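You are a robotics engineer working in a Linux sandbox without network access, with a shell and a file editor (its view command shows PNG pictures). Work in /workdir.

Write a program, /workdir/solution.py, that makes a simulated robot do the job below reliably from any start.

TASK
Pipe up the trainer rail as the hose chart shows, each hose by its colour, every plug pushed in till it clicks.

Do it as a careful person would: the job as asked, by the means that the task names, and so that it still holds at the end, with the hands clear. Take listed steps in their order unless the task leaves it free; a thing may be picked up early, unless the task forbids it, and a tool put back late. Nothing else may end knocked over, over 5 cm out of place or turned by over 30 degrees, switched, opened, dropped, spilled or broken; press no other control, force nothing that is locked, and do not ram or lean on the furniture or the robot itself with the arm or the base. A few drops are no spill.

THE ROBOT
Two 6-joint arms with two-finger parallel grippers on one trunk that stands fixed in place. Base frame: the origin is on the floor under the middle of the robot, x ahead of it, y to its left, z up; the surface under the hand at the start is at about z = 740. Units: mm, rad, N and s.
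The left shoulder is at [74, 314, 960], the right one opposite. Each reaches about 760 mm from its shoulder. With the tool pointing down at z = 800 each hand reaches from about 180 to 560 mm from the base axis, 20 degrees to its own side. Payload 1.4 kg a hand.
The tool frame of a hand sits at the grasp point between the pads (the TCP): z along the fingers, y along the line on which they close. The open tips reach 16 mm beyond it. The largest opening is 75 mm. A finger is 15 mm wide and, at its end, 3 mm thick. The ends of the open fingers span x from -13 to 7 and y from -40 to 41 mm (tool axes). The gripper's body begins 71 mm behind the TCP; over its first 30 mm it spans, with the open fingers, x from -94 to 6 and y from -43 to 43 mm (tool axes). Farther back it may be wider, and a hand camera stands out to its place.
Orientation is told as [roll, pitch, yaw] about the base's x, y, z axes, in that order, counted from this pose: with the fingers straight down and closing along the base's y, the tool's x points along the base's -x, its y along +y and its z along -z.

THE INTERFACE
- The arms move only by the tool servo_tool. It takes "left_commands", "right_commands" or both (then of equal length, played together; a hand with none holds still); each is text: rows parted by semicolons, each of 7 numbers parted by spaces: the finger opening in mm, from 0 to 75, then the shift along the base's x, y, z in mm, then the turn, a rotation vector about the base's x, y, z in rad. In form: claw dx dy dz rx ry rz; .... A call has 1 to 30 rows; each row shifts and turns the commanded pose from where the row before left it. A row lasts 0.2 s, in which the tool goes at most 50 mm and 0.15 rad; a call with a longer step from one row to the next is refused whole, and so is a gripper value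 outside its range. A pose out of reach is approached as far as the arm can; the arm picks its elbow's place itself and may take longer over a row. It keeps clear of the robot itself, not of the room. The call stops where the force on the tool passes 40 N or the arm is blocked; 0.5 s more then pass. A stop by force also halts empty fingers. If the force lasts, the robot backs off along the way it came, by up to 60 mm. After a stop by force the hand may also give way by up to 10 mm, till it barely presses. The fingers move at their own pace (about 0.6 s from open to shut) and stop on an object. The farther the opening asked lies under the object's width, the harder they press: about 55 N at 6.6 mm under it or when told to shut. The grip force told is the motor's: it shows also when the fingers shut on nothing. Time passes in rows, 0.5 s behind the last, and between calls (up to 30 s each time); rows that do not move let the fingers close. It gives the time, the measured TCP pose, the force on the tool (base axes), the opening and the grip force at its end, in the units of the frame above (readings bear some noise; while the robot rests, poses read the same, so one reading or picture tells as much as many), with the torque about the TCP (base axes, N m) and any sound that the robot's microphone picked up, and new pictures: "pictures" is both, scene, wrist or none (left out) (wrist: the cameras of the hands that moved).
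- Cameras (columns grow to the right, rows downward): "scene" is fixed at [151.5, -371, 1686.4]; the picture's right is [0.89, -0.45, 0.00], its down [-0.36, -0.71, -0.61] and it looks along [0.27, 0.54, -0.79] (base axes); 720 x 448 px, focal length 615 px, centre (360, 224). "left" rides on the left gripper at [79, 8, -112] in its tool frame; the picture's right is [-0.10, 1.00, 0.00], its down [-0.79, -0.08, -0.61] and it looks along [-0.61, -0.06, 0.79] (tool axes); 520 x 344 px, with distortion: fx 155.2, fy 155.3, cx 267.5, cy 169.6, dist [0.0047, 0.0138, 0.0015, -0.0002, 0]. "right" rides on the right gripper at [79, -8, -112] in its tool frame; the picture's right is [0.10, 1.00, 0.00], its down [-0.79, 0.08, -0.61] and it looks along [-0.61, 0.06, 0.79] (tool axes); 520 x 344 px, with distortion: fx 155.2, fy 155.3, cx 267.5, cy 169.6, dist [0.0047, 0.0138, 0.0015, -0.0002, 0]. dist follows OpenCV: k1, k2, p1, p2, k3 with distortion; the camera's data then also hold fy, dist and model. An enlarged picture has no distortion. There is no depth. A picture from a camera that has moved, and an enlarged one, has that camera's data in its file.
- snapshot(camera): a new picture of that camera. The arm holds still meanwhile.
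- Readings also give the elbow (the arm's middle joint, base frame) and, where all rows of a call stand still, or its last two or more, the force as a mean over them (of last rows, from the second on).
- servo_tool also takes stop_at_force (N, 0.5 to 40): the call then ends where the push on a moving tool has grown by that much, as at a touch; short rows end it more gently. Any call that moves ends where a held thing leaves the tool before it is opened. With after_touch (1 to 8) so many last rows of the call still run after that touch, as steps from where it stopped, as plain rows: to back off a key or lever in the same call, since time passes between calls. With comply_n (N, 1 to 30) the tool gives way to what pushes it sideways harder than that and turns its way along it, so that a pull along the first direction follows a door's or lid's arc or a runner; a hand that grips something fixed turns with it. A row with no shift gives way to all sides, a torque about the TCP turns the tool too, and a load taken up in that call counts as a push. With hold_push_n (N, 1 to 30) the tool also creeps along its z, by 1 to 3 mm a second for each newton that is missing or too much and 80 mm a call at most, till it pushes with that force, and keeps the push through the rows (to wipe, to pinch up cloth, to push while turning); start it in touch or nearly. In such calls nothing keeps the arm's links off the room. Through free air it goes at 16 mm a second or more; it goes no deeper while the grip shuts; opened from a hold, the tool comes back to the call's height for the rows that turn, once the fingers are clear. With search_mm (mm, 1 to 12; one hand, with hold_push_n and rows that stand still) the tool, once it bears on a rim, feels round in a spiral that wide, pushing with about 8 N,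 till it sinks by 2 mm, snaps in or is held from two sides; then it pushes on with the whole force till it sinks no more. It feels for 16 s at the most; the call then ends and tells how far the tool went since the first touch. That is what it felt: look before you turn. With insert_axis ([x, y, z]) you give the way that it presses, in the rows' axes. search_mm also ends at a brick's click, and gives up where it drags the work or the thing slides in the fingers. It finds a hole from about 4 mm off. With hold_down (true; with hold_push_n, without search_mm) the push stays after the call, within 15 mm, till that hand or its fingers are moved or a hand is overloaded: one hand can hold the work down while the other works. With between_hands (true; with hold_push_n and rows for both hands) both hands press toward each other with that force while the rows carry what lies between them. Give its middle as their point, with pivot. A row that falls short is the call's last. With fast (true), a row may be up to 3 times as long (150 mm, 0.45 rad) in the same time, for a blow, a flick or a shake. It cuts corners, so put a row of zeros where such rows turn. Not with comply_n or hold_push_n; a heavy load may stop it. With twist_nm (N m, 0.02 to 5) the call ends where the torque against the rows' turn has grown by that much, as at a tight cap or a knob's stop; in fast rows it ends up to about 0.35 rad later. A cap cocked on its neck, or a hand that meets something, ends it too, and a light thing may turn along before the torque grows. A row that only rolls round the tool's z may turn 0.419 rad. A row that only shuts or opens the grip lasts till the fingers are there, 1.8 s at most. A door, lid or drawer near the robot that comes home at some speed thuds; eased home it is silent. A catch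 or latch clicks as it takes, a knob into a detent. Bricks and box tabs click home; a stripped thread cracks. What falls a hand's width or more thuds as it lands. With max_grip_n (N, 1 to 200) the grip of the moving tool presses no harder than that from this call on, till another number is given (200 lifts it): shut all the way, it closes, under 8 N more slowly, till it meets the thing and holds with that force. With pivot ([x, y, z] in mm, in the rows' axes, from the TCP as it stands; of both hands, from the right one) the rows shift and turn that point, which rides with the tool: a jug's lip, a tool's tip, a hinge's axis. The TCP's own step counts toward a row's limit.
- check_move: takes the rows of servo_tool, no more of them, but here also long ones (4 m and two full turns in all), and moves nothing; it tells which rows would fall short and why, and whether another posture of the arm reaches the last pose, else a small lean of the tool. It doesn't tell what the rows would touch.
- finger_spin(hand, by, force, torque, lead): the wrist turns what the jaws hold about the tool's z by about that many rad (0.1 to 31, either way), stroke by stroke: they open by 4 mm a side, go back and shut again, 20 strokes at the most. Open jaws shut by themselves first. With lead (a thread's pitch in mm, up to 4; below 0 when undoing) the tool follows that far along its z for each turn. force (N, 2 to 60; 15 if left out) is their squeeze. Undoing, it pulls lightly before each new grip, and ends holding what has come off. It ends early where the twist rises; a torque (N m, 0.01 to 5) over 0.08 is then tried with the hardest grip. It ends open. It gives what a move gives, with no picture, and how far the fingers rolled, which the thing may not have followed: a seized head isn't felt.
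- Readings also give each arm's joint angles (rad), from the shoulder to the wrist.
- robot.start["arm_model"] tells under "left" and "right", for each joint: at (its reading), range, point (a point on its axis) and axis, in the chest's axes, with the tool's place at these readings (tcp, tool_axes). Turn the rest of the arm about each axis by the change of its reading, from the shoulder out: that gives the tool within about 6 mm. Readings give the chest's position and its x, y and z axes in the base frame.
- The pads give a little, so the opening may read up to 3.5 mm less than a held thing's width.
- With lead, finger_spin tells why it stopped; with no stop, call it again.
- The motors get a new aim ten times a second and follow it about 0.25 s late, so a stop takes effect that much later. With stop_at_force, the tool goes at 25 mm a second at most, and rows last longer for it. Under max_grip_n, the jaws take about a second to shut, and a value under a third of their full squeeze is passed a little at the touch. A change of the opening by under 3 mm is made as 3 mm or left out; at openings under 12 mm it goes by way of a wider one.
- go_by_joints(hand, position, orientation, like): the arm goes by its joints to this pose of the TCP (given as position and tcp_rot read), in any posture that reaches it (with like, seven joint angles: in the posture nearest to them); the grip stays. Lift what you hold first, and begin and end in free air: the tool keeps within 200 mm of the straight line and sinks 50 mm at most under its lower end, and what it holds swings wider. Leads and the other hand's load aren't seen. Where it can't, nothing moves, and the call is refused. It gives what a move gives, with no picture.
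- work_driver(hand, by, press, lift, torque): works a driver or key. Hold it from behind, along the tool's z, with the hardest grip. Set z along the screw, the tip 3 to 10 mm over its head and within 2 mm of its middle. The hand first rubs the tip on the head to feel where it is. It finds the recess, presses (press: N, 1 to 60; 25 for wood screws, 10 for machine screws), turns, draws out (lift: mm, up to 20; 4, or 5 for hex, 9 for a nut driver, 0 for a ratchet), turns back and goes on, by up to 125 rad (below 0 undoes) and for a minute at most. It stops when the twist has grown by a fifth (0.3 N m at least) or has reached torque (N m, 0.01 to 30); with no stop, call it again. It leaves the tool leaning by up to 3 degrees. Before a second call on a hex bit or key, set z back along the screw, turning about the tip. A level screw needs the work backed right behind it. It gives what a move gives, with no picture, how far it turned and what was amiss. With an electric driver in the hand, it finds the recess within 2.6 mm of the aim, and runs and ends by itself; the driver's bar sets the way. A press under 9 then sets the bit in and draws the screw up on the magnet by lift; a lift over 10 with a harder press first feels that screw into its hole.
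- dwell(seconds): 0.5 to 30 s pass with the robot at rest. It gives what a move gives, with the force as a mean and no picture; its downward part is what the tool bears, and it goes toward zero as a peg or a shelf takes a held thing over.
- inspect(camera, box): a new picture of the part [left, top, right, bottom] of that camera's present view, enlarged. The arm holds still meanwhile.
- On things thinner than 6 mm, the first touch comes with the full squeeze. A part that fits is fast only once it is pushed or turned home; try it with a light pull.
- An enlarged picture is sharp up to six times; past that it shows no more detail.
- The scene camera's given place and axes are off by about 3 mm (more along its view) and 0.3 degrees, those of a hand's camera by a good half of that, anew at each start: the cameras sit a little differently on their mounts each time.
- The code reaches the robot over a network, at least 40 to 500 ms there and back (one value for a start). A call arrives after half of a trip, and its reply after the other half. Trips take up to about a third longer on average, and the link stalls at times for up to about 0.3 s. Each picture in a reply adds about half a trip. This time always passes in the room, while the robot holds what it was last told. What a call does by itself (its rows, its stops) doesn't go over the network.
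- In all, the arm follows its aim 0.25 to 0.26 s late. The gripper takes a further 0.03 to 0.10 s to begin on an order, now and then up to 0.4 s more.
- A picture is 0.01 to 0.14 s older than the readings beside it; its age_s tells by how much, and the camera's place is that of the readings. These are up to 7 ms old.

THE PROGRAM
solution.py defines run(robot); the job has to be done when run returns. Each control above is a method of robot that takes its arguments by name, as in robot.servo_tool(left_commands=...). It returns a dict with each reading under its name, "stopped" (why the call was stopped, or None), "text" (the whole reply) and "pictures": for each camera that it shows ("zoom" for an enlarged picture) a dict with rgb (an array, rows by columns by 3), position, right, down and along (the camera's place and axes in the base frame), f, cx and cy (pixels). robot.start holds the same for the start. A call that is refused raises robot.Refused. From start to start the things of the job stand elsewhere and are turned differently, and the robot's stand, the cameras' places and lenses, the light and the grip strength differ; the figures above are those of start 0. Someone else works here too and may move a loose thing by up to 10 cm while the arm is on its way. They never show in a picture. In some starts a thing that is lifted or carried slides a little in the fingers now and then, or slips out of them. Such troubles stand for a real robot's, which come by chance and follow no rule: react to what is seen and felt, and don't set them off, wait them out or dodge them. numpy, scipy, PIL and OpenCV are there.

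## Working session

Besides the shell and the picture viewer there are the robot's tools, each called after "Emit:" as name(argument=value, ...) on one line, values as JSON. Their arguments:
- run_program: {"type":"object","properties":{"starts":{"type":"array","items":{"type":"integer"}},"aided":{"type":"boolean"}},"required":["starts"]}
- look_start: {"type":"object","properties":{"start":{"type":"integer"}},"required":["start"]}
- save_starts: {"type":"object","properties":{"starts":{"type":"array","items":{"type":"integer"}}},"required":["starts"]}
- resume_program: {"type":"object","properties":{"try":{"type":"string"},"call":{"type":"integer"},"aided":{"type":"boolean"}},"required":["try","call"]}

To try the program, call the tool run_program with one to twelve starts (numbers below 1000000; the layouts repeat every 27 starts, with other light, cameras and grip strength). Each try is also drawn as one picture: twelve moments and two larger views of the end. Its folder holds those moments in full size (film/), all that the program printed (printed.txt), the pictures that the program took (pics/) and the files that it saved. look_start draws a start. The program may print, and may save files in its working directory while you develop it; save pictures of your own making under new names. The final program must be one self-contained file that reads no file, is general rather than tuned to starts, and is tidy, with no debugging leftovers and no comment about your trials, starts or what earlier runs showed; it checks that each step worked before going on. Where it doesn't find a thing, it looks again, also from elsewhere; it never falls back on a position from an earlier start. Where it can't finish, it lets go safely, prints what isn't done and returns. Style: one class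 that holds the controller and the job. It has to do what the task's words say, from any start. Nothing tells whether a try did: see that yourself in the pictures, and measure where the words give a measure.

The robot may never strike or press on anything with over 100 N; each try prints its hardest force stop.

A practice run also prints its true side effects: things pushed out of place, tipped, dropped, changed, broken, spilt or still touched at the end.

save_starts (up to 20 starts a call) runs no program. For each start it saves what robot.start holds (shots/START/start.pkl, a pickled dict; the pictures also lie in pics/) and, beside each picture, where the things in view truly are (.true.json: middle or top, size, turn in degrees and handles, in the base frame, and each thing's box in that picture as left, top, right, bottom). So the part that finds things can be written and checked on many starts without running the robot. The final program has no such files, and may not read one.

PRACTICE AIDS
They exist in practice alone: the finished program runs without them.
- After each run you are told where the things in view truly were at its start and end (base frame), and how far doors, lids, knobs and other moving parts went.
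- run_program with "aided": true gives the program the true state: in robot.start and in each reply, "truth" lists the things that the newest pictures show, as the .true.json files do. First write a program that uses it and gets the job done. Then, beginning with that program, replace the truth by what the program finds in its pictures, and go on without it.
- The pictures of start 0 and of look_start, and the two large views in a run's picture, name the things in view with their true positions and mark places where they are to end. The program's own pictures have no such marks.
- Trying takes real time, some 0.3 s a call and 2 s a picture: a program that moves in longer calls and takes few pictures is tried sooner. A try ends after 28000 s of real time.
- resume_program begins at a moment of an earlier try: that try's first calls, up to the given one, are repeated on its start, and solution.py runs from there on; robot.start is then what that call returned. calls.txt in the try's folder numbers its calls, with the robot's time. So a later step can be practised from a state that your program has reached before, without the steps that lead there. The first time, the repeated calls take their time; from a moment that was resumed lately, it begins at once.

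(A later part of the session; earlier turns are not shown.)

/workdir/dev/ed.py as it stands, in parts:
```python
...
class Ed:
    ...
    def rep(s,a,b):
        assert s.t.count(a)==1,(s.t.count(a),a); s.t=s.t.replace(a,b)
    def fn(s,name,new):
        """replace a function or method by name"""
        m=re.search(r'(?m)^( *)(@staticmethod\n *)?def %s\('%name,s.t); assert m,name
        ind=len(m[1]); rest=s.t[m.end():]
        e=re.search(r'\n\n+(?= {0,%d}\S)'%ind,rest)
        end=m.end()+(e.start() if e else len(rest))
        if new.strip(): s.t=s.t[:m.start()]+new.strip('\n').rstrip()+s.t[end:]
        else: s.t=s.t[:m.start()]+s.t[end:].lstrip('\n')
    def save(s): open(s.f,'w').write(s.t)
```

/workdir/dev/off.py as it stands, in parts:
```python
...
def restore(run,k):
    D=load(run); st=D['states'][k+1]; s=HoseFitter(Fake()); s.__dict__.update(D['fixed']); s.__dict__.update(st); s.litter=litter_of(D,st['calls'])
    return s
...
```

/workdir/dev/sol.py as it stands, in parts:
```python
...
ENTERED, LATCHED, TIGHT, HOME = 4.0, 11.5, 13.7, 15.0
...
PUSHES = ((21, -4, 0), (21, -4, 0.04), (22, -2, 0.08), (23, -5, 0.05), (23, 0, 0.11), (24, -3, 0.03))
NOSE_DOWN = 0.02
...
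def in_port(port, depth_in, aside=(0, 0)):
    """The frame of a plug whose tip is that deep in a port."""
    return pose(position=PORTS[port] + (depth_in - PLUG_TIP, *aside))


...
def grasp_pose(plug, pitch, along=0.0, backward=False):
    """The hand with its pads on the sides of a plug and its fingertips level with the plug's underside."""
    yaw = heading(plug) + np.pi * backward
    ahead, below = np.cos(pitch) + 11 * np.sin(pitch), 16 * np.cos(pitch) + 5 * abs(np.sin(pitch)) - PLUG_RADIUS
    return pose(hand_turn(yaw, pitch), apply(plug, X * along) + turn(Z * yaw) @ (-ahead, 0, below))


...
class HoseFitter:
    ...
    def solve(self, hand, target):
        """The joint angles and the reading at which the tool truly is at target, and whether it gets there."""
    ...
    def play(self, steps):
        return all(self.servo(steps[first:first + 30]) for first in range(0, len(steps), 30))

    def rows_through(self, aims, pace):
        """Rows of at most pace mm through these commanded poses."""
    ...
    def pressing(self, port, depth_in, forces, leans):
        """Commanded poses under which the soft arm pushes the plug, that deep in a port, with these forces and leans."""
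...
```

```bash
cd /workdir; sed -n 1140,1470p dev/sol.py; cat dev/tail.py; cat dev/mk.sh
```

```text
        for job in cheapest(dict(job, cost=job["cost"] + EASY + 10 * job["backward"]) for job in jobs):
            spot = self.free_spot(job, goal) if self.can_hold(job, job["part"]["frame"]) else None
            if spot is not None:
                return dict(job, spot=spot)
        return None

    def flight(self, job, frame):
        """The legs on which the job's hand lifts its hose from this frame and lays it in its slot."""
        shoulder = apply(np.linalg.inv(self.rail()), self.shoulder(job["hand"]))
        return flight_path(self.grasp_of(job, frame), job["toward"], job["descent"] + Y * job["slot"], job["yaw"],
                           job["pitch"] * (job["part"]["reach"] < 0), shoulder)

    def lifting(self, hose, slot):
        """The cheapest way to lift a loose hose, by its middle or else by a plug, and lay it in a slot."""
        jobs = []
        for part in hose["stretches"][::2] + hose["plugs"]:
            ends = [plug["frame"][:3, 3] - part["frame"][:3, 3] for plug in hose["plugs"] if plug is not part]
            off_middle, common = abs(part["reach"] - HOSE_LENGTH / 2), dict(slot=slot, toward=unit(sum(ends, X)))
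            if part["reach"] < 0:
                jobs += [dict(job, **common, yaw=0, descent=DESCENT_BY_PLUG * (1, side, 1), cost=job["cost"] + 14)
                         for job in self.grasps(part, (0, -4), (False,), PITCHES) for side in (1, -1)]
            elif off_middle < 22 and all(np.linalg.norm(end) > 70 for end in ends):
                jobs += [dict(job, **common, yaw=yaw, descent=DESCENT_BY_MIDDLE * (1, 1, 1 + off_middle / 200),
                              cost=job["cost"] + 0.3 * off_middle + 15 * (np.pi / 2 - abs(yaw))
                              + 2 * abs(yaw - heading(self.grasp_of(job) @ pose(DOWN))))
                         for job in self.grasps(part, (0,), (False, True), HOSE_PITCHES[:1])
                         for yaw in (np.pi / 2, -np.pi / 2, 1.25, -1.25)]
        return next((job for job in cheapest(jobs) if self.can_hold(job, job["part"]["frame"])
                     and self.can_take(job["hand"], *sum(self.flight(job, job["part"]["frame"]), [])[::-1])), None)

    def job_for(self, colour, hose, slot):
        """The job that fits a hose or lays it in a slot or, where that is hard, one that makes it easier."""
        job = self.fitting(hose["plugs"]) if slot is None else self.lifting(hose, slot)
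        moves = 10 * sum(other["part"]["colour"] == colour for other in self.shifts)
        if job is None or job["cost"] > EASY + moves:
            goal = np.mean(PORTS[self.open_ports(colour), 1]) if slot is None else slot
            shift = self.shifting(hose, goal)
            if shift and (job is None or shift["cost"] + moves < job["cost"]):
                job = shift
        return job and dict(job, cost=job["cost"] + moves * ("port" not in job))

    def next_job(self, hoses, by_hose_alone):
        """Finish a hose that has one end in; else take the first step of the best order for the loose ones."""
        for colour, hose in hoses.items():
            if self.anchors(colour) and (hose["plugs"] or by_hose_alone):
                job = self.job_for(colour, hose, None)
                if job or not by_hose_alone:
                    return job
            elif self.anchors(colour):
                return None
        spans = {colour: hose["span"] for colour, hose in hoses.items() if hose["span"] and not self.anchors(colour)}
        covers = {(stretch["under"], colour) for colour in spans for stretch in hoses[colour]["stretches"] if stretch["under"]}
        jobs = {}
        while True:
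            step = first_step(spans, covers, {step: job["cost"] if job else 1000 for step, job in jobs.items()})
            if step is None or step in jobs:
                return jobs.get(step)
            jobs[step] = self.job_for(step[0], hoses[step[0]], step[1])

    # ------------------------------------------------------------ handling plugs and hoses

    def find_again(self, part, frame):
        """Where a plug or a stretch of hose lies, seen from close above; None if it isn't near this frame."""
        self.register([self.look(frame[:3, 3] + 30 * Z, 300)])
        view = self.look(frame[:3, 3], 130)
        if part["reach"] >= 0:
            return find_hose(view, part["colour"], frame)
        seen = [(np.linalg.norm(gap_between(frame, plug["frame"])[:3]), plug["frame"]) for plug in lying_plugs(view, part["colour"])]
        return min([entry for entry in seen if entry[0] < 40], key=lambda entry: entry[0], default=(0, None))[1]

    def take(self, colour, frame):
        """Shut the fingers on what lies at this frame, which centres it between them. Gives their gap."""
        gap = self.grip(SHUT)
        between = np.linalg.inv(self.tool()) @ frame
        between[1, 3] = 0
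        askew = np.arctan2(between[1, 0], abs(between[1, 1])) * np.sign(between[1, 1])
        self.held = dict(colour=colour, frame=between @ pose(turn(-Z * askew)), gap=gap)
        return gap

    def pick(self, job):
        """Look at the job's part from close by and take it. False if it isn't there or isn't in the fingers."""
        part = job["part"]
        frame, self.claw = part["frame"], AJAR
        for _ in range(3):
            found = self.find_again(part, frame) if self.travel(shifted(self.grasp_of(job, frame), Z * HOVER)) else None
            if found is None:
                return False
            change, frame = gap_between(frame, found), found
            if np.linalg.norm(change[:3]) < 10 and abs(change[5]) < 0.2:
                break
            if not self.can_hold(job, frame):
                return False
        by_hose = part["reach"] >= 0
        lowered = shifted(self.grasp_of(job, frame), -Z * (3 if by_hose else np.clip(frame[2, 3] - PLUG_RADIUS + 1, 1, 4)))
        if not self.move(shifted(lowered, 22 * Z), lowered, pace=14):
            return False
        gap = self.take(part["colour"], frame)
        return 2.5 < gap < 7 if by_hose else (12.5 if "port" in job else 5) < gap < 16.5

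    def holding(self, frame):
        """The tool's pose that puts the held part at this frame."""
        return frame @ np.linalg.inv(self.held["frame"])

    def held_at(self):
        return self.tool() @ self.held["frame"]

    def has_hold(self):
        return self.reading[self.hand + "_finger_gap"] > 0.5 * self.held["gap"]

    def follow(self, legs):
        """Take the held part along these legs of tool poses, and back again if it snags. True if it arrives."""
        passed, self.trim = [self.tool()], np.zeros(3)
        for leg in legs:
            free = self.move(*leg, pace=22)
            if not self.has_hold():
                return False
            if not free or np.linalg.norm(gap_between(self.aim[self.hand], self.read_tool(self.hand))[:3]) > SNAG:
                self.move(*passed[::-1], pace=22)
                return False
            passed += leg
        return True

    def carry(self, job, end):
        """Bring the held part low over the table to this frame, first drawing it out from under what lies on its plug."""
        ahead = max(0, int(job["part"]["reach"]) + 20)
        covered = self.clutter(job["part"], job["along"] + 10, min(ahead, 60) + 34, 8) > 0.05
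        legs = carry_path(self.held_at(), end, 40 * covered)
        return self.follow([[self.holding(frame) for frame in leg] for leg in legs])

    def let_go(self):
        self.grip(AJAR + 3)
        self.held, self.trim = None, np.zeros(3)
        tool = self.tool()
        self.move(shifted(tool, 25 * Z), shifted(tool, 50 * Z - 10 * X), pace=20)

    def watch(self, port):
        """Look at the held plug before its port. Gives its tip's place from the port's mouth, or None if it isn't seen."""
        views = [self.look(PORTS[port] - 15 * X, width) for width in (110, 330)]
        self.register(views)
        plug, share = find_held_plug(views[0], self.held["colour"], self.held_at())
        if share < 0.25 or not self.has_hold():
            return None
        tip = apply(plug, PLUG_TIP * X) - PORTS[port]
        if share > 0.5 and tip[0] < -10:
            self.trust_grip(views[0], plug)
        self.held["frame"] = np.linalg.inv(self.tool()) @ plug
        return tip

    def pressing(self, port, depth_in, forces, leans):
        """Commanded poses under which the soft arm pushes the plug, that deep in a port, with these forces and leans."""
        angles, wanted, _ = self.solve(self.hand, self.holding(in_port(port, depth_in)))
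        tool, axes, points = self.chain(self.hand, angles)
        to_read = np.linalg.inv(self.correction(self.hand, angles))
        torques = np.cross(axes, apply(to_read, PORTS[port] + X * depth_in) - points) @ to_read[:3, :3] / 1000
        rest, pivot = np.linalg.inv(tool) @ shifted(wanted, self.trim), apply(to_read, PORTS[port] + X * depth_in / 2)
        return [about(to_read[:3, :3] @ lean, pivot) @ self.chain(self.hand, angles + torques @ force / STIFFNESS)[0] @ rest
                for force, lean in zip(forces, leans)]

    def peck(self, port):
        """Bring the tip from just before the port onto it and press lightly, so that it enters if it meets the hole."""
        before = self.aim_for(self.holding(in_port(port, -4)))
        near = self.rows_through([self.aim[self.hand], before], 8) + [np.zeros(6)]
        onto = self.pressing(port, 7, np.outer((0, 3, 6, 9, 9, 6, 3, 0), X), np.zeros((8, 3)))
        self.play(near + self.rows_through([before, onto[0]], 4) + self.rows_through(onto, 40))

    def push(self, port, force, lift, sway):
        """Press the entered plug home and ease off again. The latch takes only a straight plug. True if it clicks."""
        load = np.r_[np.linspace(0, 1, 7), [1] * (16 if sway else 3), np.linspace(1, 0, 6)[1:]]
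        phase = (np.arange(len(load)) - 6) * np.pi / 8
        leans = load[:, None] * (NOSE_DOWN * Y + sway * (np.outer(np.cos(phase), Y) + np.outer(np.sin(phase), Z)))
        aims = self.pressing(port, 12, np.outer(load, (force, 0, lift)), leans)
        heard = len(self.sounds)
        if not self.play(self.rows_through([self.aim[self.hand], *aims], 28)):
            self.aim[self.hand] = aims[-1]
        return "snap" in self.sounds[heard:]

    def grip_serves(self, port):
        """Whether the plug sits in the fingers so that it can be pushed home."""
        along, _, up = apply(np.linalg.inv(self.held["frame"]), (-1, 0, 11))
        return -10 < along < 4.5 and abs(up) < 4.5 and self.solve(self.hand, self.holding(in_port(port, HOME)))[2]

    def seat(self, port):
        """Feel the held plug into a port and push it till it clicks."""
        pushes, offsets = list(PUSHES), list(PECKS)
        tip = self.watch(port)
        if tip is not None and tip[0] < -6 and self.grip_serves(port):
            near = self.holding(in_port(port, -6))
            tip = self.watch(port) if self.move(near, pace=10) and self.arrive(near) else None
        while tip is not None and pushes and offsets and self.grip_serves(port):
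            if tip[0] > ENTERED and np.hypot(*tip[1:]) < 2.5:
                if self.push(port, *pushes.pop(0)):
                    return True
            else:
                self.trim[1:] = np.clip(self.trim[1:] - 0.7 * np.clip(tip[1:] - offsets.pop(0), -3, 3), -12, 12)
                self.peck(port)
            tip = self.watch(port)
        return False

    def put_back(self, job):
        """Draw the held plug away from its port and lay it on the table."""
        frame = self.held_at()
        if frame[2, 3] > 25:
            self.move(self.holding(shifted(frame, X * min(0, -PLUG_TIP - 25 - frame[0, 3]))), pace=10)
            job = dict(job, part=dict(job["part"], frame=self.held_at()))
            spot = self.free_spot(job, frame[1, 3])
            self.carry(job, lying(-100, frame[1, 3], 0) if spot is None else spot)

    def fit(self, job):
        """Take the held plug to its port and seat it. True once it is seen to sit there."""
        port = job["port"]
        arrived = self.carry(job, in_port(port, -16))
        in_place = arrived and (self.seat(port) or not self.has_hold())
        if self.has_hold() and not in_place:
            self.put_back(job)
        self.let_go()
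        return in_place and self.confirm(port)

    def confirm(self, port):
        """Check from above that a port's plug is home; if it stands out, take it again and push."""
        self.filled.discard(port)
        for pitch in PITCHES[:3] + PITCHES[:1]:
            self.use(min(HANDS, key=lambda hand: self.strain(hand, port, pitch) + 15 * (hand != self.hand)))
            self.claw = AJAR + 3
            self.travel(shifted(grasp_pose(in_port(port, HOME), pitch), 50 * Z - 10 * X))
            depth_in = self.depth_in(port)
            if depth_in is not None and depth_in < TIGHT:
                depth_in = self.depth_in(port)
            if depth_in is None:
                continue
            if depth_in > TIGHT or depth_in > LATCHED and port in self.pressed_again:
                self.filled.add(port)
                return True
            self.press_again(port, depth_in, pitch)
        return False

    def press_again(self, port, depth_in, pitch):
        """Take a plug that stands out of its port and push it home."""
        grasp = grasp_pose(in_port(port, depth_in), pitch)
        if self.move(shifted(grasp, 22 * Z), grasp, pace=14) and self.take(CHART[port][2], in_port(port, depth_in)) > 12:
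            if depth_in > LATCHED:
                self.push(port, *PUSHES[1])
                self.pressed_again.add(port)
            else:
                self.seat(port)
        self.let_go()

    def lay(self, job):
        """Take the held hose to its slot or the held part to its spot, and let go of it. True if it got there."""
        self.shifts.append(job)
        arrived = self.follow(self.flight(job, self.held_at())) if "slot" in job else self.carry(job, job["spot"])
        self.let_go()
        return arrived

    def do(self, job, hose):
        """Carry out one job and forget the stretch of table that it may have changed."""
        self.use(job["hand"])
        if not self.pick(job):
            self.let_go()
            done, goals = False, []
        elif "port" in job:
            done, goals = self.fit(job), [PORTS[job["port"], 1]]
        elif "slot" in job:
            done, goals = self.lay(job), [job["slot"] - LAID_WIDTH / 2, job["slot"] + LAID_WIDTH / 2]
        else:
            done, goals = self.lay(job), [job["spot"][1, 3]]
        if not done:
            self.setbacks.append(job)
        if done and "slot" in job:
            self.forget(*hose["span"])
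            self.forget(*goals)
        else:
            self.forget(*hose["span"], *goals)

    # ------------------------------------------------------------ the job

    def review(self, ports):
        """Look at these ports again, along the rail, starting from the side of the working hand."""
        for port in sorted(ports, reverse=self.hand == "right"):
            if not self.confirm(port):
                self.forget(*ZONES[CHART[port][2]])

    def pipe_up(self):
        in_vain = 0
        for _ in range(MAX_JOBS):
            if len(self.filled) == len(PORTS):
                self.review(self.filled)
            if len(self.filled) == len(PORTS) or in_vain > 2 * len(VIEWPOINTS):
                return
            self.survey(VIEWPOINTS[in_vain % len(VIEWPOINTS)])
            hoses = {colour: self.hose(colour) for colour in COLOURS if self.open_ports(colour)}
            job = self.next_job(hoses, by_hose_alone=self.searched)
            self.searched = job is None
            if job:
                self.do(job, hoses[job["part"]["colour"]])
            else:
                in_vain += 1
                self.review(port for colour, hose in hoses.items() for port in self.open_ports(colour)
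                            if len(hose["plugs"]) < len(self.open_ports(colour)))
                self.sightings.clear()

    def get_ready(self):
        """Calibrate both arms on the rail. False if it can't be found."""
        self.park()
        for hand in HANDS[::-1]:
            self.use(hand)
            if not self.calibrate():
                print("The %s hand's camera did not find the rail." % hand)
                return False
        return True

    def run(self):
        try:
            if self.get_ready():
                self.pipe_up()
        except self.robot.Refused as refusal:
            print("The robot refused a call:", refusal)
            self.let_go()
        self.park()
        for port, (name, _, colour) in enumerate(CHART):
            if port not in self.filled:
                print("Not done: the %s hose is not in %s." % (colour, name))


def run(robot):
    HoseFitter(robot).run()


import pickle, time, copy, os, traceback
np.set_printoptions(suppress=True, linewidth=200)
R1 = lambda a, n=1: np.round(a, n).tolist()
def place(F): return '(%.0f %.0f %.0f a%.0f)' % (*F[:3, 3], np.degrees(heading(F)))
_refit, _fitcam = refit_plug, fit_camera
LAST = {}
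def refit_plug(*a, **k):
    r = _refit(*a, **k); LAST['fit'] = r; return r
_held = find_held_plug
def find_held_plug(*a):
    r = _held(*a); LAST['fit'] = r; return r
def fit_camera(*a, **k):
    r = _fitcam(*a, **k); LAST.setdefault('all', []).append(r[2]); return r
class Counter:
    def __init__(s, robot): s.r = robot; s.n = 0; s.start = robot.start; s.Refused = robot.Refused
    def __getattr__(s, k):
        f = getattr(s.r, k)
        def g(**kw):
            s.n += 1; return f(**kw)
        return g
class Dev(HoseFitter):
    SKIP = ('robot', 'views', 'states', 'lens', 'arms', 'reading', 'logf', 'tag')
    def __init__(self, robot, resume=None):
        robot = Counter(robot); self.views = []; self.states = []; self.logf = open('log.txt', 'w'); self.tag = ''
        if resume:
            D = pickle.load(open('/workdir/runs/%s/views.pkl' % resume, 'rb'))
            st = min(D['states'], key=lambda s: abs(s['reading']['clock'] - robot.start['clock']))
            self.__dict__.update(D['fixed']); self.__dict__.update(st); self.robot = robot; robot.n = st['calls']
        else: super().__init__(robot)
    def note(self, *w, loud=False):
        line = ' '.join(map(str, ('[%d %.0fs]' % (self.robot.n, self.reading['clock']),) + w))
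        print(line, file=self.logf, flush=True)
        if loud: print(line)
    def save(self):
        st = copy.deepcopy({k: v for k, v in self.__dict__.items() if k not in self.SKIP}); st['litter'] = st['litter'].astype(np.int8)
        st['reading'] = {k: v for k, v in self.reading.items() if k not in ('pictures', 'arm_model')}; st['calls'] = self.robot.n
        self.states.append(st)
    def dump(self):
        pickle.dump(dict(states=self.states, fixed=dict(lens=self.lens, arms=self.arms), views=self.views), open('views.pkl', 'wb'))
    def servo(self, steps):
        ok = super().servo(steps); r = self.reading
        lag = gap_between(self.aim[self.hand], self.read_tool(self.hand))[:3]
        if not ok or r.get('heard') or np.linalg.norm(lag) > 9:
            extra = [l[:170] for l in r['text'].split('\n') if not l.startswith(('left_', 'right_', 'chest', 'clock', 'left joints', 'right joints', 'stops so far'))]
            self.note('  servo', self.tag, 'lag', R1(lag, 0), 'F', r[self.hand + '_wrist_force'], extra)
        return ok
    def look(self, point, width):
        v = super().look(point, width)
        self.last = len(self.views)
        self.views.append(dict(call=self.robot.n, tag=self.tag, hand=self.hand, tool=self.tool(), gap=self.reading[self.hand + '_finger_gap'], filled=set(self.filled), held=copy.deepcopy(self.held),
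                               png=cv2.imencode('.png', v['rgb'].astype(np.uint8))[1], **{k: v[k] for k in ('pose', 'f', 'centre', 'table', 'read')}))
        return v
    def register(self, views, search=False):
        a = views[0]['pose']; LAST['all'] = []; ok = super().register(views, search); m = max(LAST['all'], key=lambda m: (np.abs(m) < .6).sum()); d = gap_between(a, views[0]['pose'])
        for k, v in enumerate(views): self.views[k - len(views)]['pose'] = v['pose']
        self.reg = 'reg%s %d/%d d%.1f' % ('' if ok else ' FAIL', (np.abs(m) < .6).sum(), len(m), np.linalg.norm(d[:3]))
        if search: self.note(self.hand, self.reg)
        return ok
    def survey(self, viewpoint):
        self.save(); self.note('--- state', len(self.states) - 1); self.tag = 'survey'; super().survey(viewpoint)
    def next_job(self, hoses, by_hose_alone):
        t = time.process_time(); job = super().next_job(hoses, by_hose_alone); self.save()
        self.note('plugs', ' '.join('%s%s%s%s' % (c[:3], list(h['span'] or ()), ''.join(place(p['frame']) for p in h['plugs']), ''.join({'<' + s['under'][:3] for s in h['stretches'] if s['under']})) for c, h in hoses.items()), 'missing', 10 - len(self.filled) - sum(len(h['plugs']) for h in hoses.values()))
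        if job: self.note('JOB', job['part']['colour'], place(job['part']['frame']), job['hand'], 'P', job['pitch'], 'along', job['along'] if job['part']['reach'] < 0 else 'r%d' % job['part']['reach'], 'back' * job['backward'], '->', job['port'] if 'port' in job else 'slot %d yaw %.1f' % (job['slot'], job['yaw']) if 'slot' in job else place(job['spot']), 'cost %.0f' % job['cost'], 'cpu %.1f' % (time.process_time() - t))
        else: self.note('NO JOB')
        return job
    def pick(self, job):
        self.tag = 'pick'; ok = super().pick(job)
        self.note('  pick', ok, self.reg, 'gap', self.reading[self.hand + '_finger_gap'], 'tool', place(self.tool()), 'pad', self.held and R1(apply(np.linalg.inv(self.held['frame']), (-1, 0, 11))))
        return ok
    def follow(self, *a):
        self.tag = 'carry'; ok = super().follow(*a)
        if not ok: self.note('  carry FAILED gap', self.reading[self.hand + '_finger_gap'])
        return ok
    def watch(self, port):
        self.tag = 'watch'; tip = super().watch(port); G = self.held['frame']; self.views[-2]['plug'] = LAST['fit'][0]
        self.note('  watch', None if tip is None else R1(tip), 'share %.2f' % LAST['fit'][1], self.reg, 'pad', R1(apply(np.linalg.inv(G), (-1, 0, 11))), 'P %.2f' % np.arctan2(G[2, 0], -G[0, 0]), 'trim', R1(self.trim))
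        return tip
    def peck(self, port): self.tag = 'peck'; super().peck(port)
    def push(self, port, *a):
        self.tag = 'push'; ok = super().push(port, *a); self.note('  push', a, ok, 'tip', R1(apply(self.tool() @ self.held['frame'], PLUG_TIP * X) - PORTS[port])); return ok
    def depth_in(self, port):
        self.tag = 'depth'; d = super().depth_in(port); self.views[-2]['plug'] = LAST['fit'][0]; self.note('  depth', port, d and round(d, 1), 'share %.2f' % LAST['fit'][1], self.reg); return d
    def do(self, job, plugs):
        n = len(self.setbacks); super().do(job, plugs)
        if len(self.setbacks) > n: self.note('  SETBACK')
def run(robot):
    s = Dev(robot, RESUME)
    try:
        if RESUME: s.pipe_up(); s.park()
        else: s.run()
    except Exception: print(traceback.format_exc()[-1500:])
    finally:
        s.note('filled', len(s.filled), 'setbacks', len(s.setbacks), 'shifts', len(s.shifts), 'sounds', s.sounds, 'cpu %.0f' % time.process_time(), loud=True); s.dump()
#!/bin/bash
cd /workdir; { cat dev/sol.py dev/tail.py; if [ -n "$1" ]; then echo "RESUME='$1'"; else echo "RESUME=None"; fi; [ -n "$2" ] && echo "$2"; } > solution.py; python3 -m py_compile solution.py
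```

```bash
cd /workdir; cat dev/ed.py; cat dev/off.py | head -60; ls runs | tail -15; grep -h "push" runs/030*/log.txt runs/031*/log.txt | awk '{print $3,$4,$5,$6,$7}' | sort | uniq -c | sort -rn | head -20
```

```text
import re
class Ed:
    def __init__(s,f='/workdir/dev/sol.py'): s.f=f; s.t=open(f).read()
    def rep(s,a,b):
        assert s.t.count(a)==1,(s.t.count(a),a); s.t=s.t.replace(a,b)
    def fn(s,name,new):
        """replace a function or method by name"""
        m=re.search(r'(?m)^( *)(@staticmethod\n *)?def %s\('%name,s.t); assert m,name
        ind=len(m[1]); rest=s.t[m.end():]
        e=re.search(r'\n\n+(?= {0,%d}\S)'%ind,rest)
        end=m.end()+(e.start() if e else len(rest))
        if new.strip(): s.t=s.t[:m.start()]+new.strip('\n').rstrip()+s.t[end:]
        else: s.t=s.t[:m.start()]+s.t[end:].lstrip('\n')
    def save(s): open(s.f,'w').write(s.t)
"""offline: plan from a saved survey"""
from an4 import *
import sol,time
class Fake:
    def __init__(s): s.start=pickle.load(open('../shots/0/start.pkl','rb'))
place=lambda F:'(%.0f %.0f a%.0f)'%(*F[:2,3],np.degrees(heading(F)))
def restore(run,k):
    D=load(run); st=D['states'][k+1]; s=HoseFitter(Fake()); s.__dict__.update(D['fixed']); s.__dict__.update(st); s.litter=litter_of(D,st['calls'])
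    return s
def show(job):
    return job and (job['part']['colour'],place(job['part']['frame']),job['part']['reach'],job['hand'],job['pitch'],job['backward'],job.get('port'),job.get('slot'),job.get('yaw'),'spot' in job and place(job['spot']),round(job['cost']))
if __name__=='__main__':
  for run,k in [a.split(':') for a in sys.argv[1:]]:
    s=restore(run,int(k))
    if run<'027':
        s.setbacks=[]; s.shifts=[]
        for f in s.sightings.values():
            for p in f: p['reach']=-20.
    s.map_plugs(); t=time.time(); H={c:s.hose(c) for c in COLOURS if s.open_ports(c)}; t1=time.time()
    print(run,k,{c:(h['span'],{x['under'] for x in h['stretches']}-{None}) for c,h in H.items()})
    print('   ',show(s.next_job(H,False)),'%.1f %.1f'%(t1-t,time.time()-t1))
028_start34
028_start38
028_start44
028_start47
029_start44
030_start34
030_start35
030_start36
030_start37
030_start38
030_start39
030_start40
030_start44
031_start41
031_start43
    100 push (21, -4, 0) True
     21 push (21, -4, 0.04) False
      9 servo push lag [3.0, 1.0,
      7 servo push lag [3.0, 0.0,
      7 servo push lag [3.0, -1.0,
      7 servo push lag [3.0, -0.0,
      7 servo push lag [2.0, -2.0,
      6 servo push lag [0.0, 0.0,
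      5 servo push lag [4.0, 1.0,
      5 servo push lag [3.0, 2.0,
      5 servo push lag [3.0, -2.0,
      5 servo push lag [2.0, 1.0,
      5 servo push lag [2.0, 0.0,
      5 servo push lag [2.0, -1.0,
      4 servo push lag [1.0, -2.0,
      3 servo push lag [4.0, -1.0,
      3 servo push lag [4.0, -0.0,
      3 servo push lag [1.0, 0.0,
      2 servo push lag [4.0, 2.0,
      2 servo push lag [4.0, 0.0,
```

```bash
cd /workdir/dev; cat > e1.py <<'EOF'
from ed import Ed
e=Ed()
e.fn('push','''
    def push(self, port, force, lift, sway):
        """Press the entered plug home and ease off again. The latch takes only a straight plug. True if it clicks."""
        load = np.r_[np.linspace(0, 1, 7), [1] * (14 if sway else 3), np.linspace(1, 0.3, 5)[1:]]
        phase = (np.arange(len(load)) - 6) * np.pi / 7
        leans = load[:, None] * (NOSE_DOWN * Y + sway * (np.outer(np.cos(phase), Y) + np.outer(np.sin(phase), Z)))
        aims = self.pressing(port, 12, np.outer(load, (force, 0, lift)), leans)
        heard = len(self.sounds)
        self.play(self.rows_through([self.aim[self.hand], aims[0]], 28))
        self.play(self.rows_through(aims, 40))
        return "snap" in self.sounds[heard:]
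''')
e.rep('''            if tip[0] > ENTERED and np.hypot(*tip[1:]) < 2.5:''','''            off_middle = np.hypot(*tip[1:])
            if off_middle < 2.5 and tip[0] > 1.5 + off_middle:''')
e.rep('ENTERED, LATCHED, TIGHT, HOME = 4.0, 11.5, 13.7, 15.0','LATCHED, TIGHT, HOME = 11.5, 13.7, 15.0')
e.save()
EOF
python3 e1.py; cat > t1.py <<'EOF'
from off import *
s=restore('031_start41',3)
print(s.hand)
for hand,port in (('left',0),('left',3),('right',5),('right',9),('left',5),('right',3)):
  s.hand=hand
  for pitch in (0.5,0.72):
    s.held=dict(frame=np.linalg.inv(grasp_pose(in_port(port,15),pitch))@in_port(port,15))
    if not s.solve(hand,grasp_pose(in_port(port,15),pitch))[2]: continue
    out=[]
    for force,lift,sway in PUSHES:
        load = np.r_[np.linspace(0, 1, 7), [1] * (14 if sway else 3), np.linspace(1, 0.3, 5)[1:]]
        phase = (np.arange(len(load)) - 6) * np.pi / 7
        leans = load[:, None] * (NOSE_DOWN * Y + sway * (np.outer(np.cos(phase), Y) + np.outer(np.sin(phase), Z)))
        aims = s.pressing(port, 12, np.outer(load, (force, 0, lift)), leans)
        r=s.rows_through(aims,40); r28=s.rows_through(aims,28)
        out.append((len(r),len(r28),round(max(np.linalg.norm(x[:3]) for x in r)),round(max(np.linalg.norm(x[3:]) for x in r),2)))
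    print(hand,port,pitch,out)
EOF
python3 t1.py
```

```text
right
left 0 0.5 [(13, 18, 29, np.float64(0.1)), (24, 31, 30, np.float64(0.1)), (24, 34, 34, np.float64(0.11)), (24, 34, 32, np.float64(0.11)), (24, 34, 38, np.float64(0.13)), (24, 34, 36, np.float64(0.12))]
left 0 0.72 [(13, 13, 26, np.float64(0.09)), (24, 24, 27, np.float64(0.09)), (24, 34, 31, np.float64(0.1)), (24, 28, 28, np.float64(0.09)), (24, 34, 36, np.float64(0.12)), (24, 34, 33, np.float64(0.1))]
left 3 0.5 [(13, 15, 28, np.float64(0.09)), (24, 27, 28, np.float64(0.09)), (24, 34, 32, np.float64(0.11)), (24, 33, 30, np.float64(0.1)), (24, 34, 36, np.float64(0.12)), (24, 34, 34, np.float64(0.11))]
left 3 0.72 [(13, 13, 25, np.float64(0.08)), (24, 24, 25, np.float64(0.08)), (24, 31, 30, np.float64(0.1)), (24, 24, 27, np.float64(0.09)), (24, 34, 34, np.float64(0.11)), (24, 34, 31, np.float64(0.1))]
right 5 0.5 [(13, 13, 23, np.float64(0.08)), (24, 24, 23, np.float64(0.08)), (24, 24, 27, np.float64(0.1)), (24, 24, 25, np.float64(0.09)), (24, 33, 31, np.float64(0.11)), (24, 26, 28, np.float64(0.1))]
right 5 0.72 [(13, 13, 20, np.float64(0.07)), (24, 24, 20, np.float64(0.07)), (24, 24, 24, np.float64(0.09)), (24, 24, 21, np.float64(0.08)), (24, 26, 28, np.float64(0.11)), (24, 24, 25, np.float64(0.09))]
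right 9 0.5 [(13, 17, 29, np.float64(0.1)), (24, 28, 29, np.float64(0.1)), (24, 34, 33, np.float64(0.11)), (24, 34, 31, np.float64(0.1)), (24, 34, 38, np.float64(0.13)), (24, 34, 35, np.float64(0.11))]
right 9 0.72 [(13, 13, 26, np.float64(0.08)), (24, 24, 27, np.float64(0.09)), (24, 34, 31, np.float64(0.1)), (24, 27, 28, np.float64(0.09)), (24, 34, 36, np.float64(0.12)), (24, 34, 32, np.float64(0.1))]
left 5 0.5 [(13, 13, 25, np.float64(0.09)), (24, 24, 25, np.float64(0.08)), (24, 28, 29, np.float64(0.1)), (24, 24, 27, np.float64(0.09)), (24, 34, 33, np.float64(0.11)), (24, 34, 30, np.float64(0.1))]
left 5 0.72 [(13, 13, 21, np.float64(0.07)), (24, 24, 22, np.float64(0.07)), (24, 24, 26, np.float64(0.09)), (24, 24, 23, np.float64(0.08)), (24, 31, 30, np.float64(0.1)), (24, 24, 27, np.float64(0.09))]
```

```bash
cd /workdir; grep -B6 -A6 "push (21, -4, 0.04)" runs/031_start41/log.txt | cut -c1-330 | head -70
```

```text
[104 157s]   watch [7.8, -0.1, 0.3] share 0.53 reg 76/77 d0.1 pad [1.5, -0.1, -1.1] P 0.51 trim [0.0, -1.3, -0.2]
[105 162s]   servo push lag [3.0, 0.0, 1.0] F [3.1, 0.9, -0.1] ['heard: snap']
[105 162s]   push (21, -4, 0) True tip [15.1, -1.0, 0.7]
[110 166s]   depth 9 15.1 share 0.64 reg 91/96 d0.3
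[112 166s]   depth 9 15.0 share 0.64 reg 90/94 d0.0
[115 177s]   servo push lag [-38.0, -2.0, -23.0] F [-0.8, -0.8, 0.3] []
[116 178s]   push (21, -4, 0.04) False tip [15.2, 0.5, -0.6]
[121 183s]   depth 9 14.4 share 0.54 reg 87/95 d0.0
[123 183s]   depth 9 14.4 share 0.56 reg 88/96 d0.0
[123 183s] --- state 6
[132 198s] plugs red[81, 194](-91 127 7 a36)(-103 193 8 a-1) blu[-84, 42](-168 -72 7 a8)(-184 42 8 a8) yel[-233, -105](-33 -119 7 a-8)(-50 -233 6 a-7) gre[-836, -721](-86 -744 7 a-19)(-95 -832 7 a5) bla[-631, -438](-126 -438 6 a66) missing 0
[132 198s] JOB black (-126 -438 6 a66) right P 0.5 along 0  -> 7 cost 0 cpu 0.0
[138 210s]   pick True reg 230/249 d0.3 gap 14.1 tool (-131 -442 17 a-116) pad [0.0, -0.0, -0.5]
--
[152 226s]   watch [9.8, -0.1, -0.1] share 0.47 reg 217/228 d0.3 pad [-0.0, -1.1, -0.8] P 0.49 trim [0.0, -1.1, -0.3]
[153 231s]   servo push lag [3.0, 3.0, -0.0] F [2.3, 1.2, -0.9] ['heard: snap']
[153 231s]   push (21, -4, 0) True tip [15.3, 1.7, -0.1]
[159 237s]   depth 7 15.4 share 0.74 reg 278/285 d1.0
[161 237s]   depth 7 15.3 share 0.67 reg 278/289 d0.1
[164 248s]   servo push lag [-33.0, -4.0, -18.0] F [-3.3, 0.0, -0.8] []
[165 249s]   push (21, -4, 0.04) False tip [15.0, 1.1, 0.5]
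[170 254s]   depth 7 14.7 share 0.85 reg 283/294 d0.4
[172 254s]   depth 7 14.6 share 0.87 reg 276/289 d0.1
[172 254s] --- state 8
[179 264s] plugs red[81, 194](-91 127 7 a36)(-103 193 8 a-1) blu[-84, 42](-168 -72 7 a8)(-184 42 8 a8) yel[-233, -105](-33 -119 7 a-8)(-50 -233 6 a-7) gre[-836, -721](-95 -832 7 a5)(-87 -744 7 a-20) missing 0
[179 264s] JOB green (-95 -832 7 a5) right P 0.5 along 0  -> slot -360 yaw 0.0 cost 24 cpu 0.4
[184 272s]   pick True reg 22/22 d0.5 gap 14.1 tool (-100 -833 17 a-175) pad [2.0, -0.0, -1.2]
--
[222 341s]   watch [4.1, -0.2, 0.3] share 0.79 reg 148/153 d0.6 pad [0.4, 0.1, -1.5] P 0.51 trim [0.0, 1.3, 3.2]
[223 346s]   servo push lag [2.0, -2.0, -4.0] F [-1.9, 0.2, 0.1] ['heard: snap']
[223 346s]   push (21, -4, 0) True tip [14.5, -1.1, 0.1]
[229 352s]   depth 8 14.8 share 0.94 reg 174/182 d0.3
[231 352s]   depth 8 15.1 share 0.94 reg 179/183 d0.1
[234 363s]   servo push lag [-36.0, -5.0, -21.0] F [-5.7, -1.3, -0.2] []
[235 364s]   push (21, -4, 0.04) False tip [14.5, 0.7, -0.9]
[240 368s]   depth 8 13.9 share 0.92 reg 176/182 d0.5
[242 368s]   depth 8 14.3 share 0.94 reg 171/176 d0.0
[242 368s] --- state 12
[249 381s] plugs red[81, 194](-91 127 7 a36)(-103 193 8 a-1) blu[-84, 42](-168 -72 7 a8)(-184 42 8 a8) yel[-233, -105](-33 -119 7 a-8)(-50 -233 6 a-7) gre[-514, -335](-95 -335 6 a50) missing 0
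[249 381s] JOB green (-95 -335 6 a50) left P 0.5 along 0  -> 5 cost 0 cpu 0.0
[255 390s]   pick True reg 154/157 d0.6 gap 14.1 tool (-103 -339 18 a-131) pad [-0.2, -0.0, 0.7]
--
[266 402s]   watch [7.8, 0.1, 0.4] share 0.73 reg 238/251 d1.5 pad [-0.8, 0.8, -0.5] P 0.50 trim [0.0, 0.6, 0.1]
[267 407s]   servo push lag [1.0, -3.0, -0.0] F [-1.5, 0.5, -0.9] ['heard: snap']
[267 407s]   push (21, -4, 0) True tip [14.3, -0.1, 0.4]
[272 411s]   depth 5 14.5 share 0.96 reg 329/342 d0.5
[274 411s]   depth 5 14.6 share 0.95 reg 337/343 d0.0
[277 422s]   servo push lag [-32.0, 4.0, -19.0] F [-3.1, -0.9, 3.5] []
[278 423s]   push (21, -4, 0.04) False tip [13.4, 0.0, 0.1]
[284 429s]   depth 5 14.3 share 0.98 reg 333/343 d0.3
[286 429s]   depth 5 14.3 share 0.98 reg 340/351 d0.1
[286 429s] --- state 14
[293 442s] plugs red[81, 194](-91 127 7 a36)(-103 193 8 a-1) blu[-84, 42](-168 -72 7 a8)(-184 42 8 a8) yel[-233, -105](-33 -119 7 a-8)(-50 -233 7 a-7) missing 0
[293 442s] JOB yellow (-50 -233 7 a-7) left P 0.5 along 0  -> 6 cost 0 cpu 0.2
[300 454s]   pick True reg 219/228 d0.4 gap 14.1 tool (-58 -233 17 a171) pad [0.7, 0.0, -0.4]
--
[309 464s]   watch [-8.6, 0.2, -1.9] share 0.70 reg 159/178 d0.6 pad [0.8, 0.4, -0.3] P 0.51 trim [0.0, 0.0, 0.0]
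[312 467s]   watch [8.5, 0.0, 0.4] share 0.74 reg 153/163 d1.0 pad [0.8, 0.6, -0.1] P 0.50 trim [0.0, -0.1, 1.3]
[313 471s]   servo push lag [1.0, -2.0, -1.0] F [-0.6, 1.8, 1.2] ['heard: snap']
[313 471s]   push (21, -4, 0) True tip [13.7, -0.7, 0.1]
[318 476s]   depth 6 14.7 share 1.00 reg 246/247 d0.3
[320 476s]   depth 6 14.7 share 1.00 reg 239/241 d0.0
[323 486s]   push (21, -4, 0.04) False tip [12.9, -0.2, -0.1]
[329 493s]   depth 6 14.3 share 0.99 reg 248/251 d0.3
[331 493s]   depth 6 14.5 share 0.98 reg 247/252 d0.2
[331 493s] --- state 16
[338 503s] plugs red[81, 194](-91 127 7 a36)(-103 193 8 a-1) blu[-84, 42](-184 42 8 a8)(-168 -72 7 a8) yel[-377, -201](-72 -201 6 a41) missing 0
[338 503s] JOB yellow (-72 -201 6 a41) left P 0.5 along 0  -> 3 cost 0 cpu 0.1
[343 510s]   pick True reg 147/149 d0.5 gap 14.4 tool (-79 -208 18 a-137) pad [-0.6, 0.0, 0.2]
--
```

```bash
cd /workdir/dev; cat > e1.py <<'EOF'
from ed import Ed
e=Ed()
e.fn('push','''
    def push(self, port, force, lift, sway):
        """Press the entered plug home and ease off again. The latch takes only a straight plug. True if it clicks."""
        load = np.r_[np.linspace(0, 1, 9), [1] * (13 if sway else 3), np.linspace(1, 0, 8)[1:]]
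        phase = (np.arange(len(load)) - 8) * np.pi / 7
        leans = load[:, None] * (NOSE_DOWN * Y + sway * (np.outer(np.cos(phase), Y) + np.outer(np.sin(phase), Z)))
        aims = self.pressing(port, 12, np.outer(load, (force, 0, lift)), leans)
        heard = len(self.sounds)
        self.play(self.rows_through([self.aim[self.hand], *aims], 40))
        return "snap" in self.sounds[heard:]
''')
e.save()
EOF
python3 e1.py; sed -i 's/np.r_\[np.linspace(0, 1, 7), \[1\] \* (14 if sway else 3), np.linspace(1, 0.3, 5)\[1:\]\]/np.r_[np.linspace(0, 1, 9), [1] * (13 if sway else 3), np.linspace(1, 0, 8)[1:]]/; s/- 6) \* np.pi/- 8) * np.pi/' t1.py; python3 t1.py | sed 's/np.float64//g'; ./mk.sh "" "MAX_JOBS=30"
```

```text
right
left 0 0.5 [(18, 18, 24, (0.08)), (28, 28, 24, (0.08)), (28, 28, 28, (0.1)), (28, 28, 26, (0.09)), (28, 35, 32, (0.11)), (28, 35, 29, (0.1))]
left 0 0.72 [(18, 18, 22, (0.07)), (28, 28, 22, (0.07)), (28, 28, 26, (0.09)), (28, 28, 23, (0.08)), (28, 35, 29, (0.11)), (28, 28, 27, (0.09))]
left 3 0.5 [(18, 18, 23, (0.08)), (28, 28, 23, (0.08)), (28, 28, 26, (0.1)), (28, 28, 25, (0.09)), (28, 35, 30, (0.11)), (28, 28, 28, (0.1))]
left 3 0.72 [(18, 18, 20, (0.07)), (28, 28, 21, (0.07)), (28, 28, 24, (0.09)), (28, 28, 22, (0.08)), (28, 28, 28, (0.1)), (28, 28, 25, (0.09))]
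right 5 0.5 [(18, 18, 19, (0.07)), (28, 28, 19, (0.08)), (28, 28, 22, (0.1)), (28, 28, 20, (0.08)), (28, 28, 26, (0.11)), (28, 28, 23, (0.09))]
right 5 0.72 [(18, 18, 16, (0.06)), (28, 28, 16, (0.07)), (28, 28, 20, (0.09)), (28, 28, 17, (0.07)), (28, 28, 23, (0.11)), (28, 28, 20, (0.08))]
right 9 0.5 [(18, 18, 24, (0.08)), (28, 28, 24, (0.08)), (28, 28, 27, (0.1)), (28, 28, 26, (0.09)), (28, 35, 31, (0.11)), (28, 34, 29, (0.1))]
right 9 0.72 [(18, 18, 21, (0.07)), (28, 28, 22, (0.07)), (28, 28, 26, (0.09)), (28, 28, 23, (0.08)), (28, 35, 29, (0.1)), (28, 28, 27, (0.09))]
left 5 0.5 [(18, 18, 20, (0.07)), (28, 28, 20, (0.07)), (28, 28, 24, (0.09)), (28, 28, 22, (0.08)), (28, 28, 27, (0.1)), (28, 28, 25, (0.09))]
left 5 0.72 [(18, 18, 17, (0.06)), (28, 28, 18, (0.06)), (28, 28, 21, (0.08)), (28, 28, 19, (0.07)), (28, 28, 24, (0.09)), (28, 28, 22, (0.08))]
```

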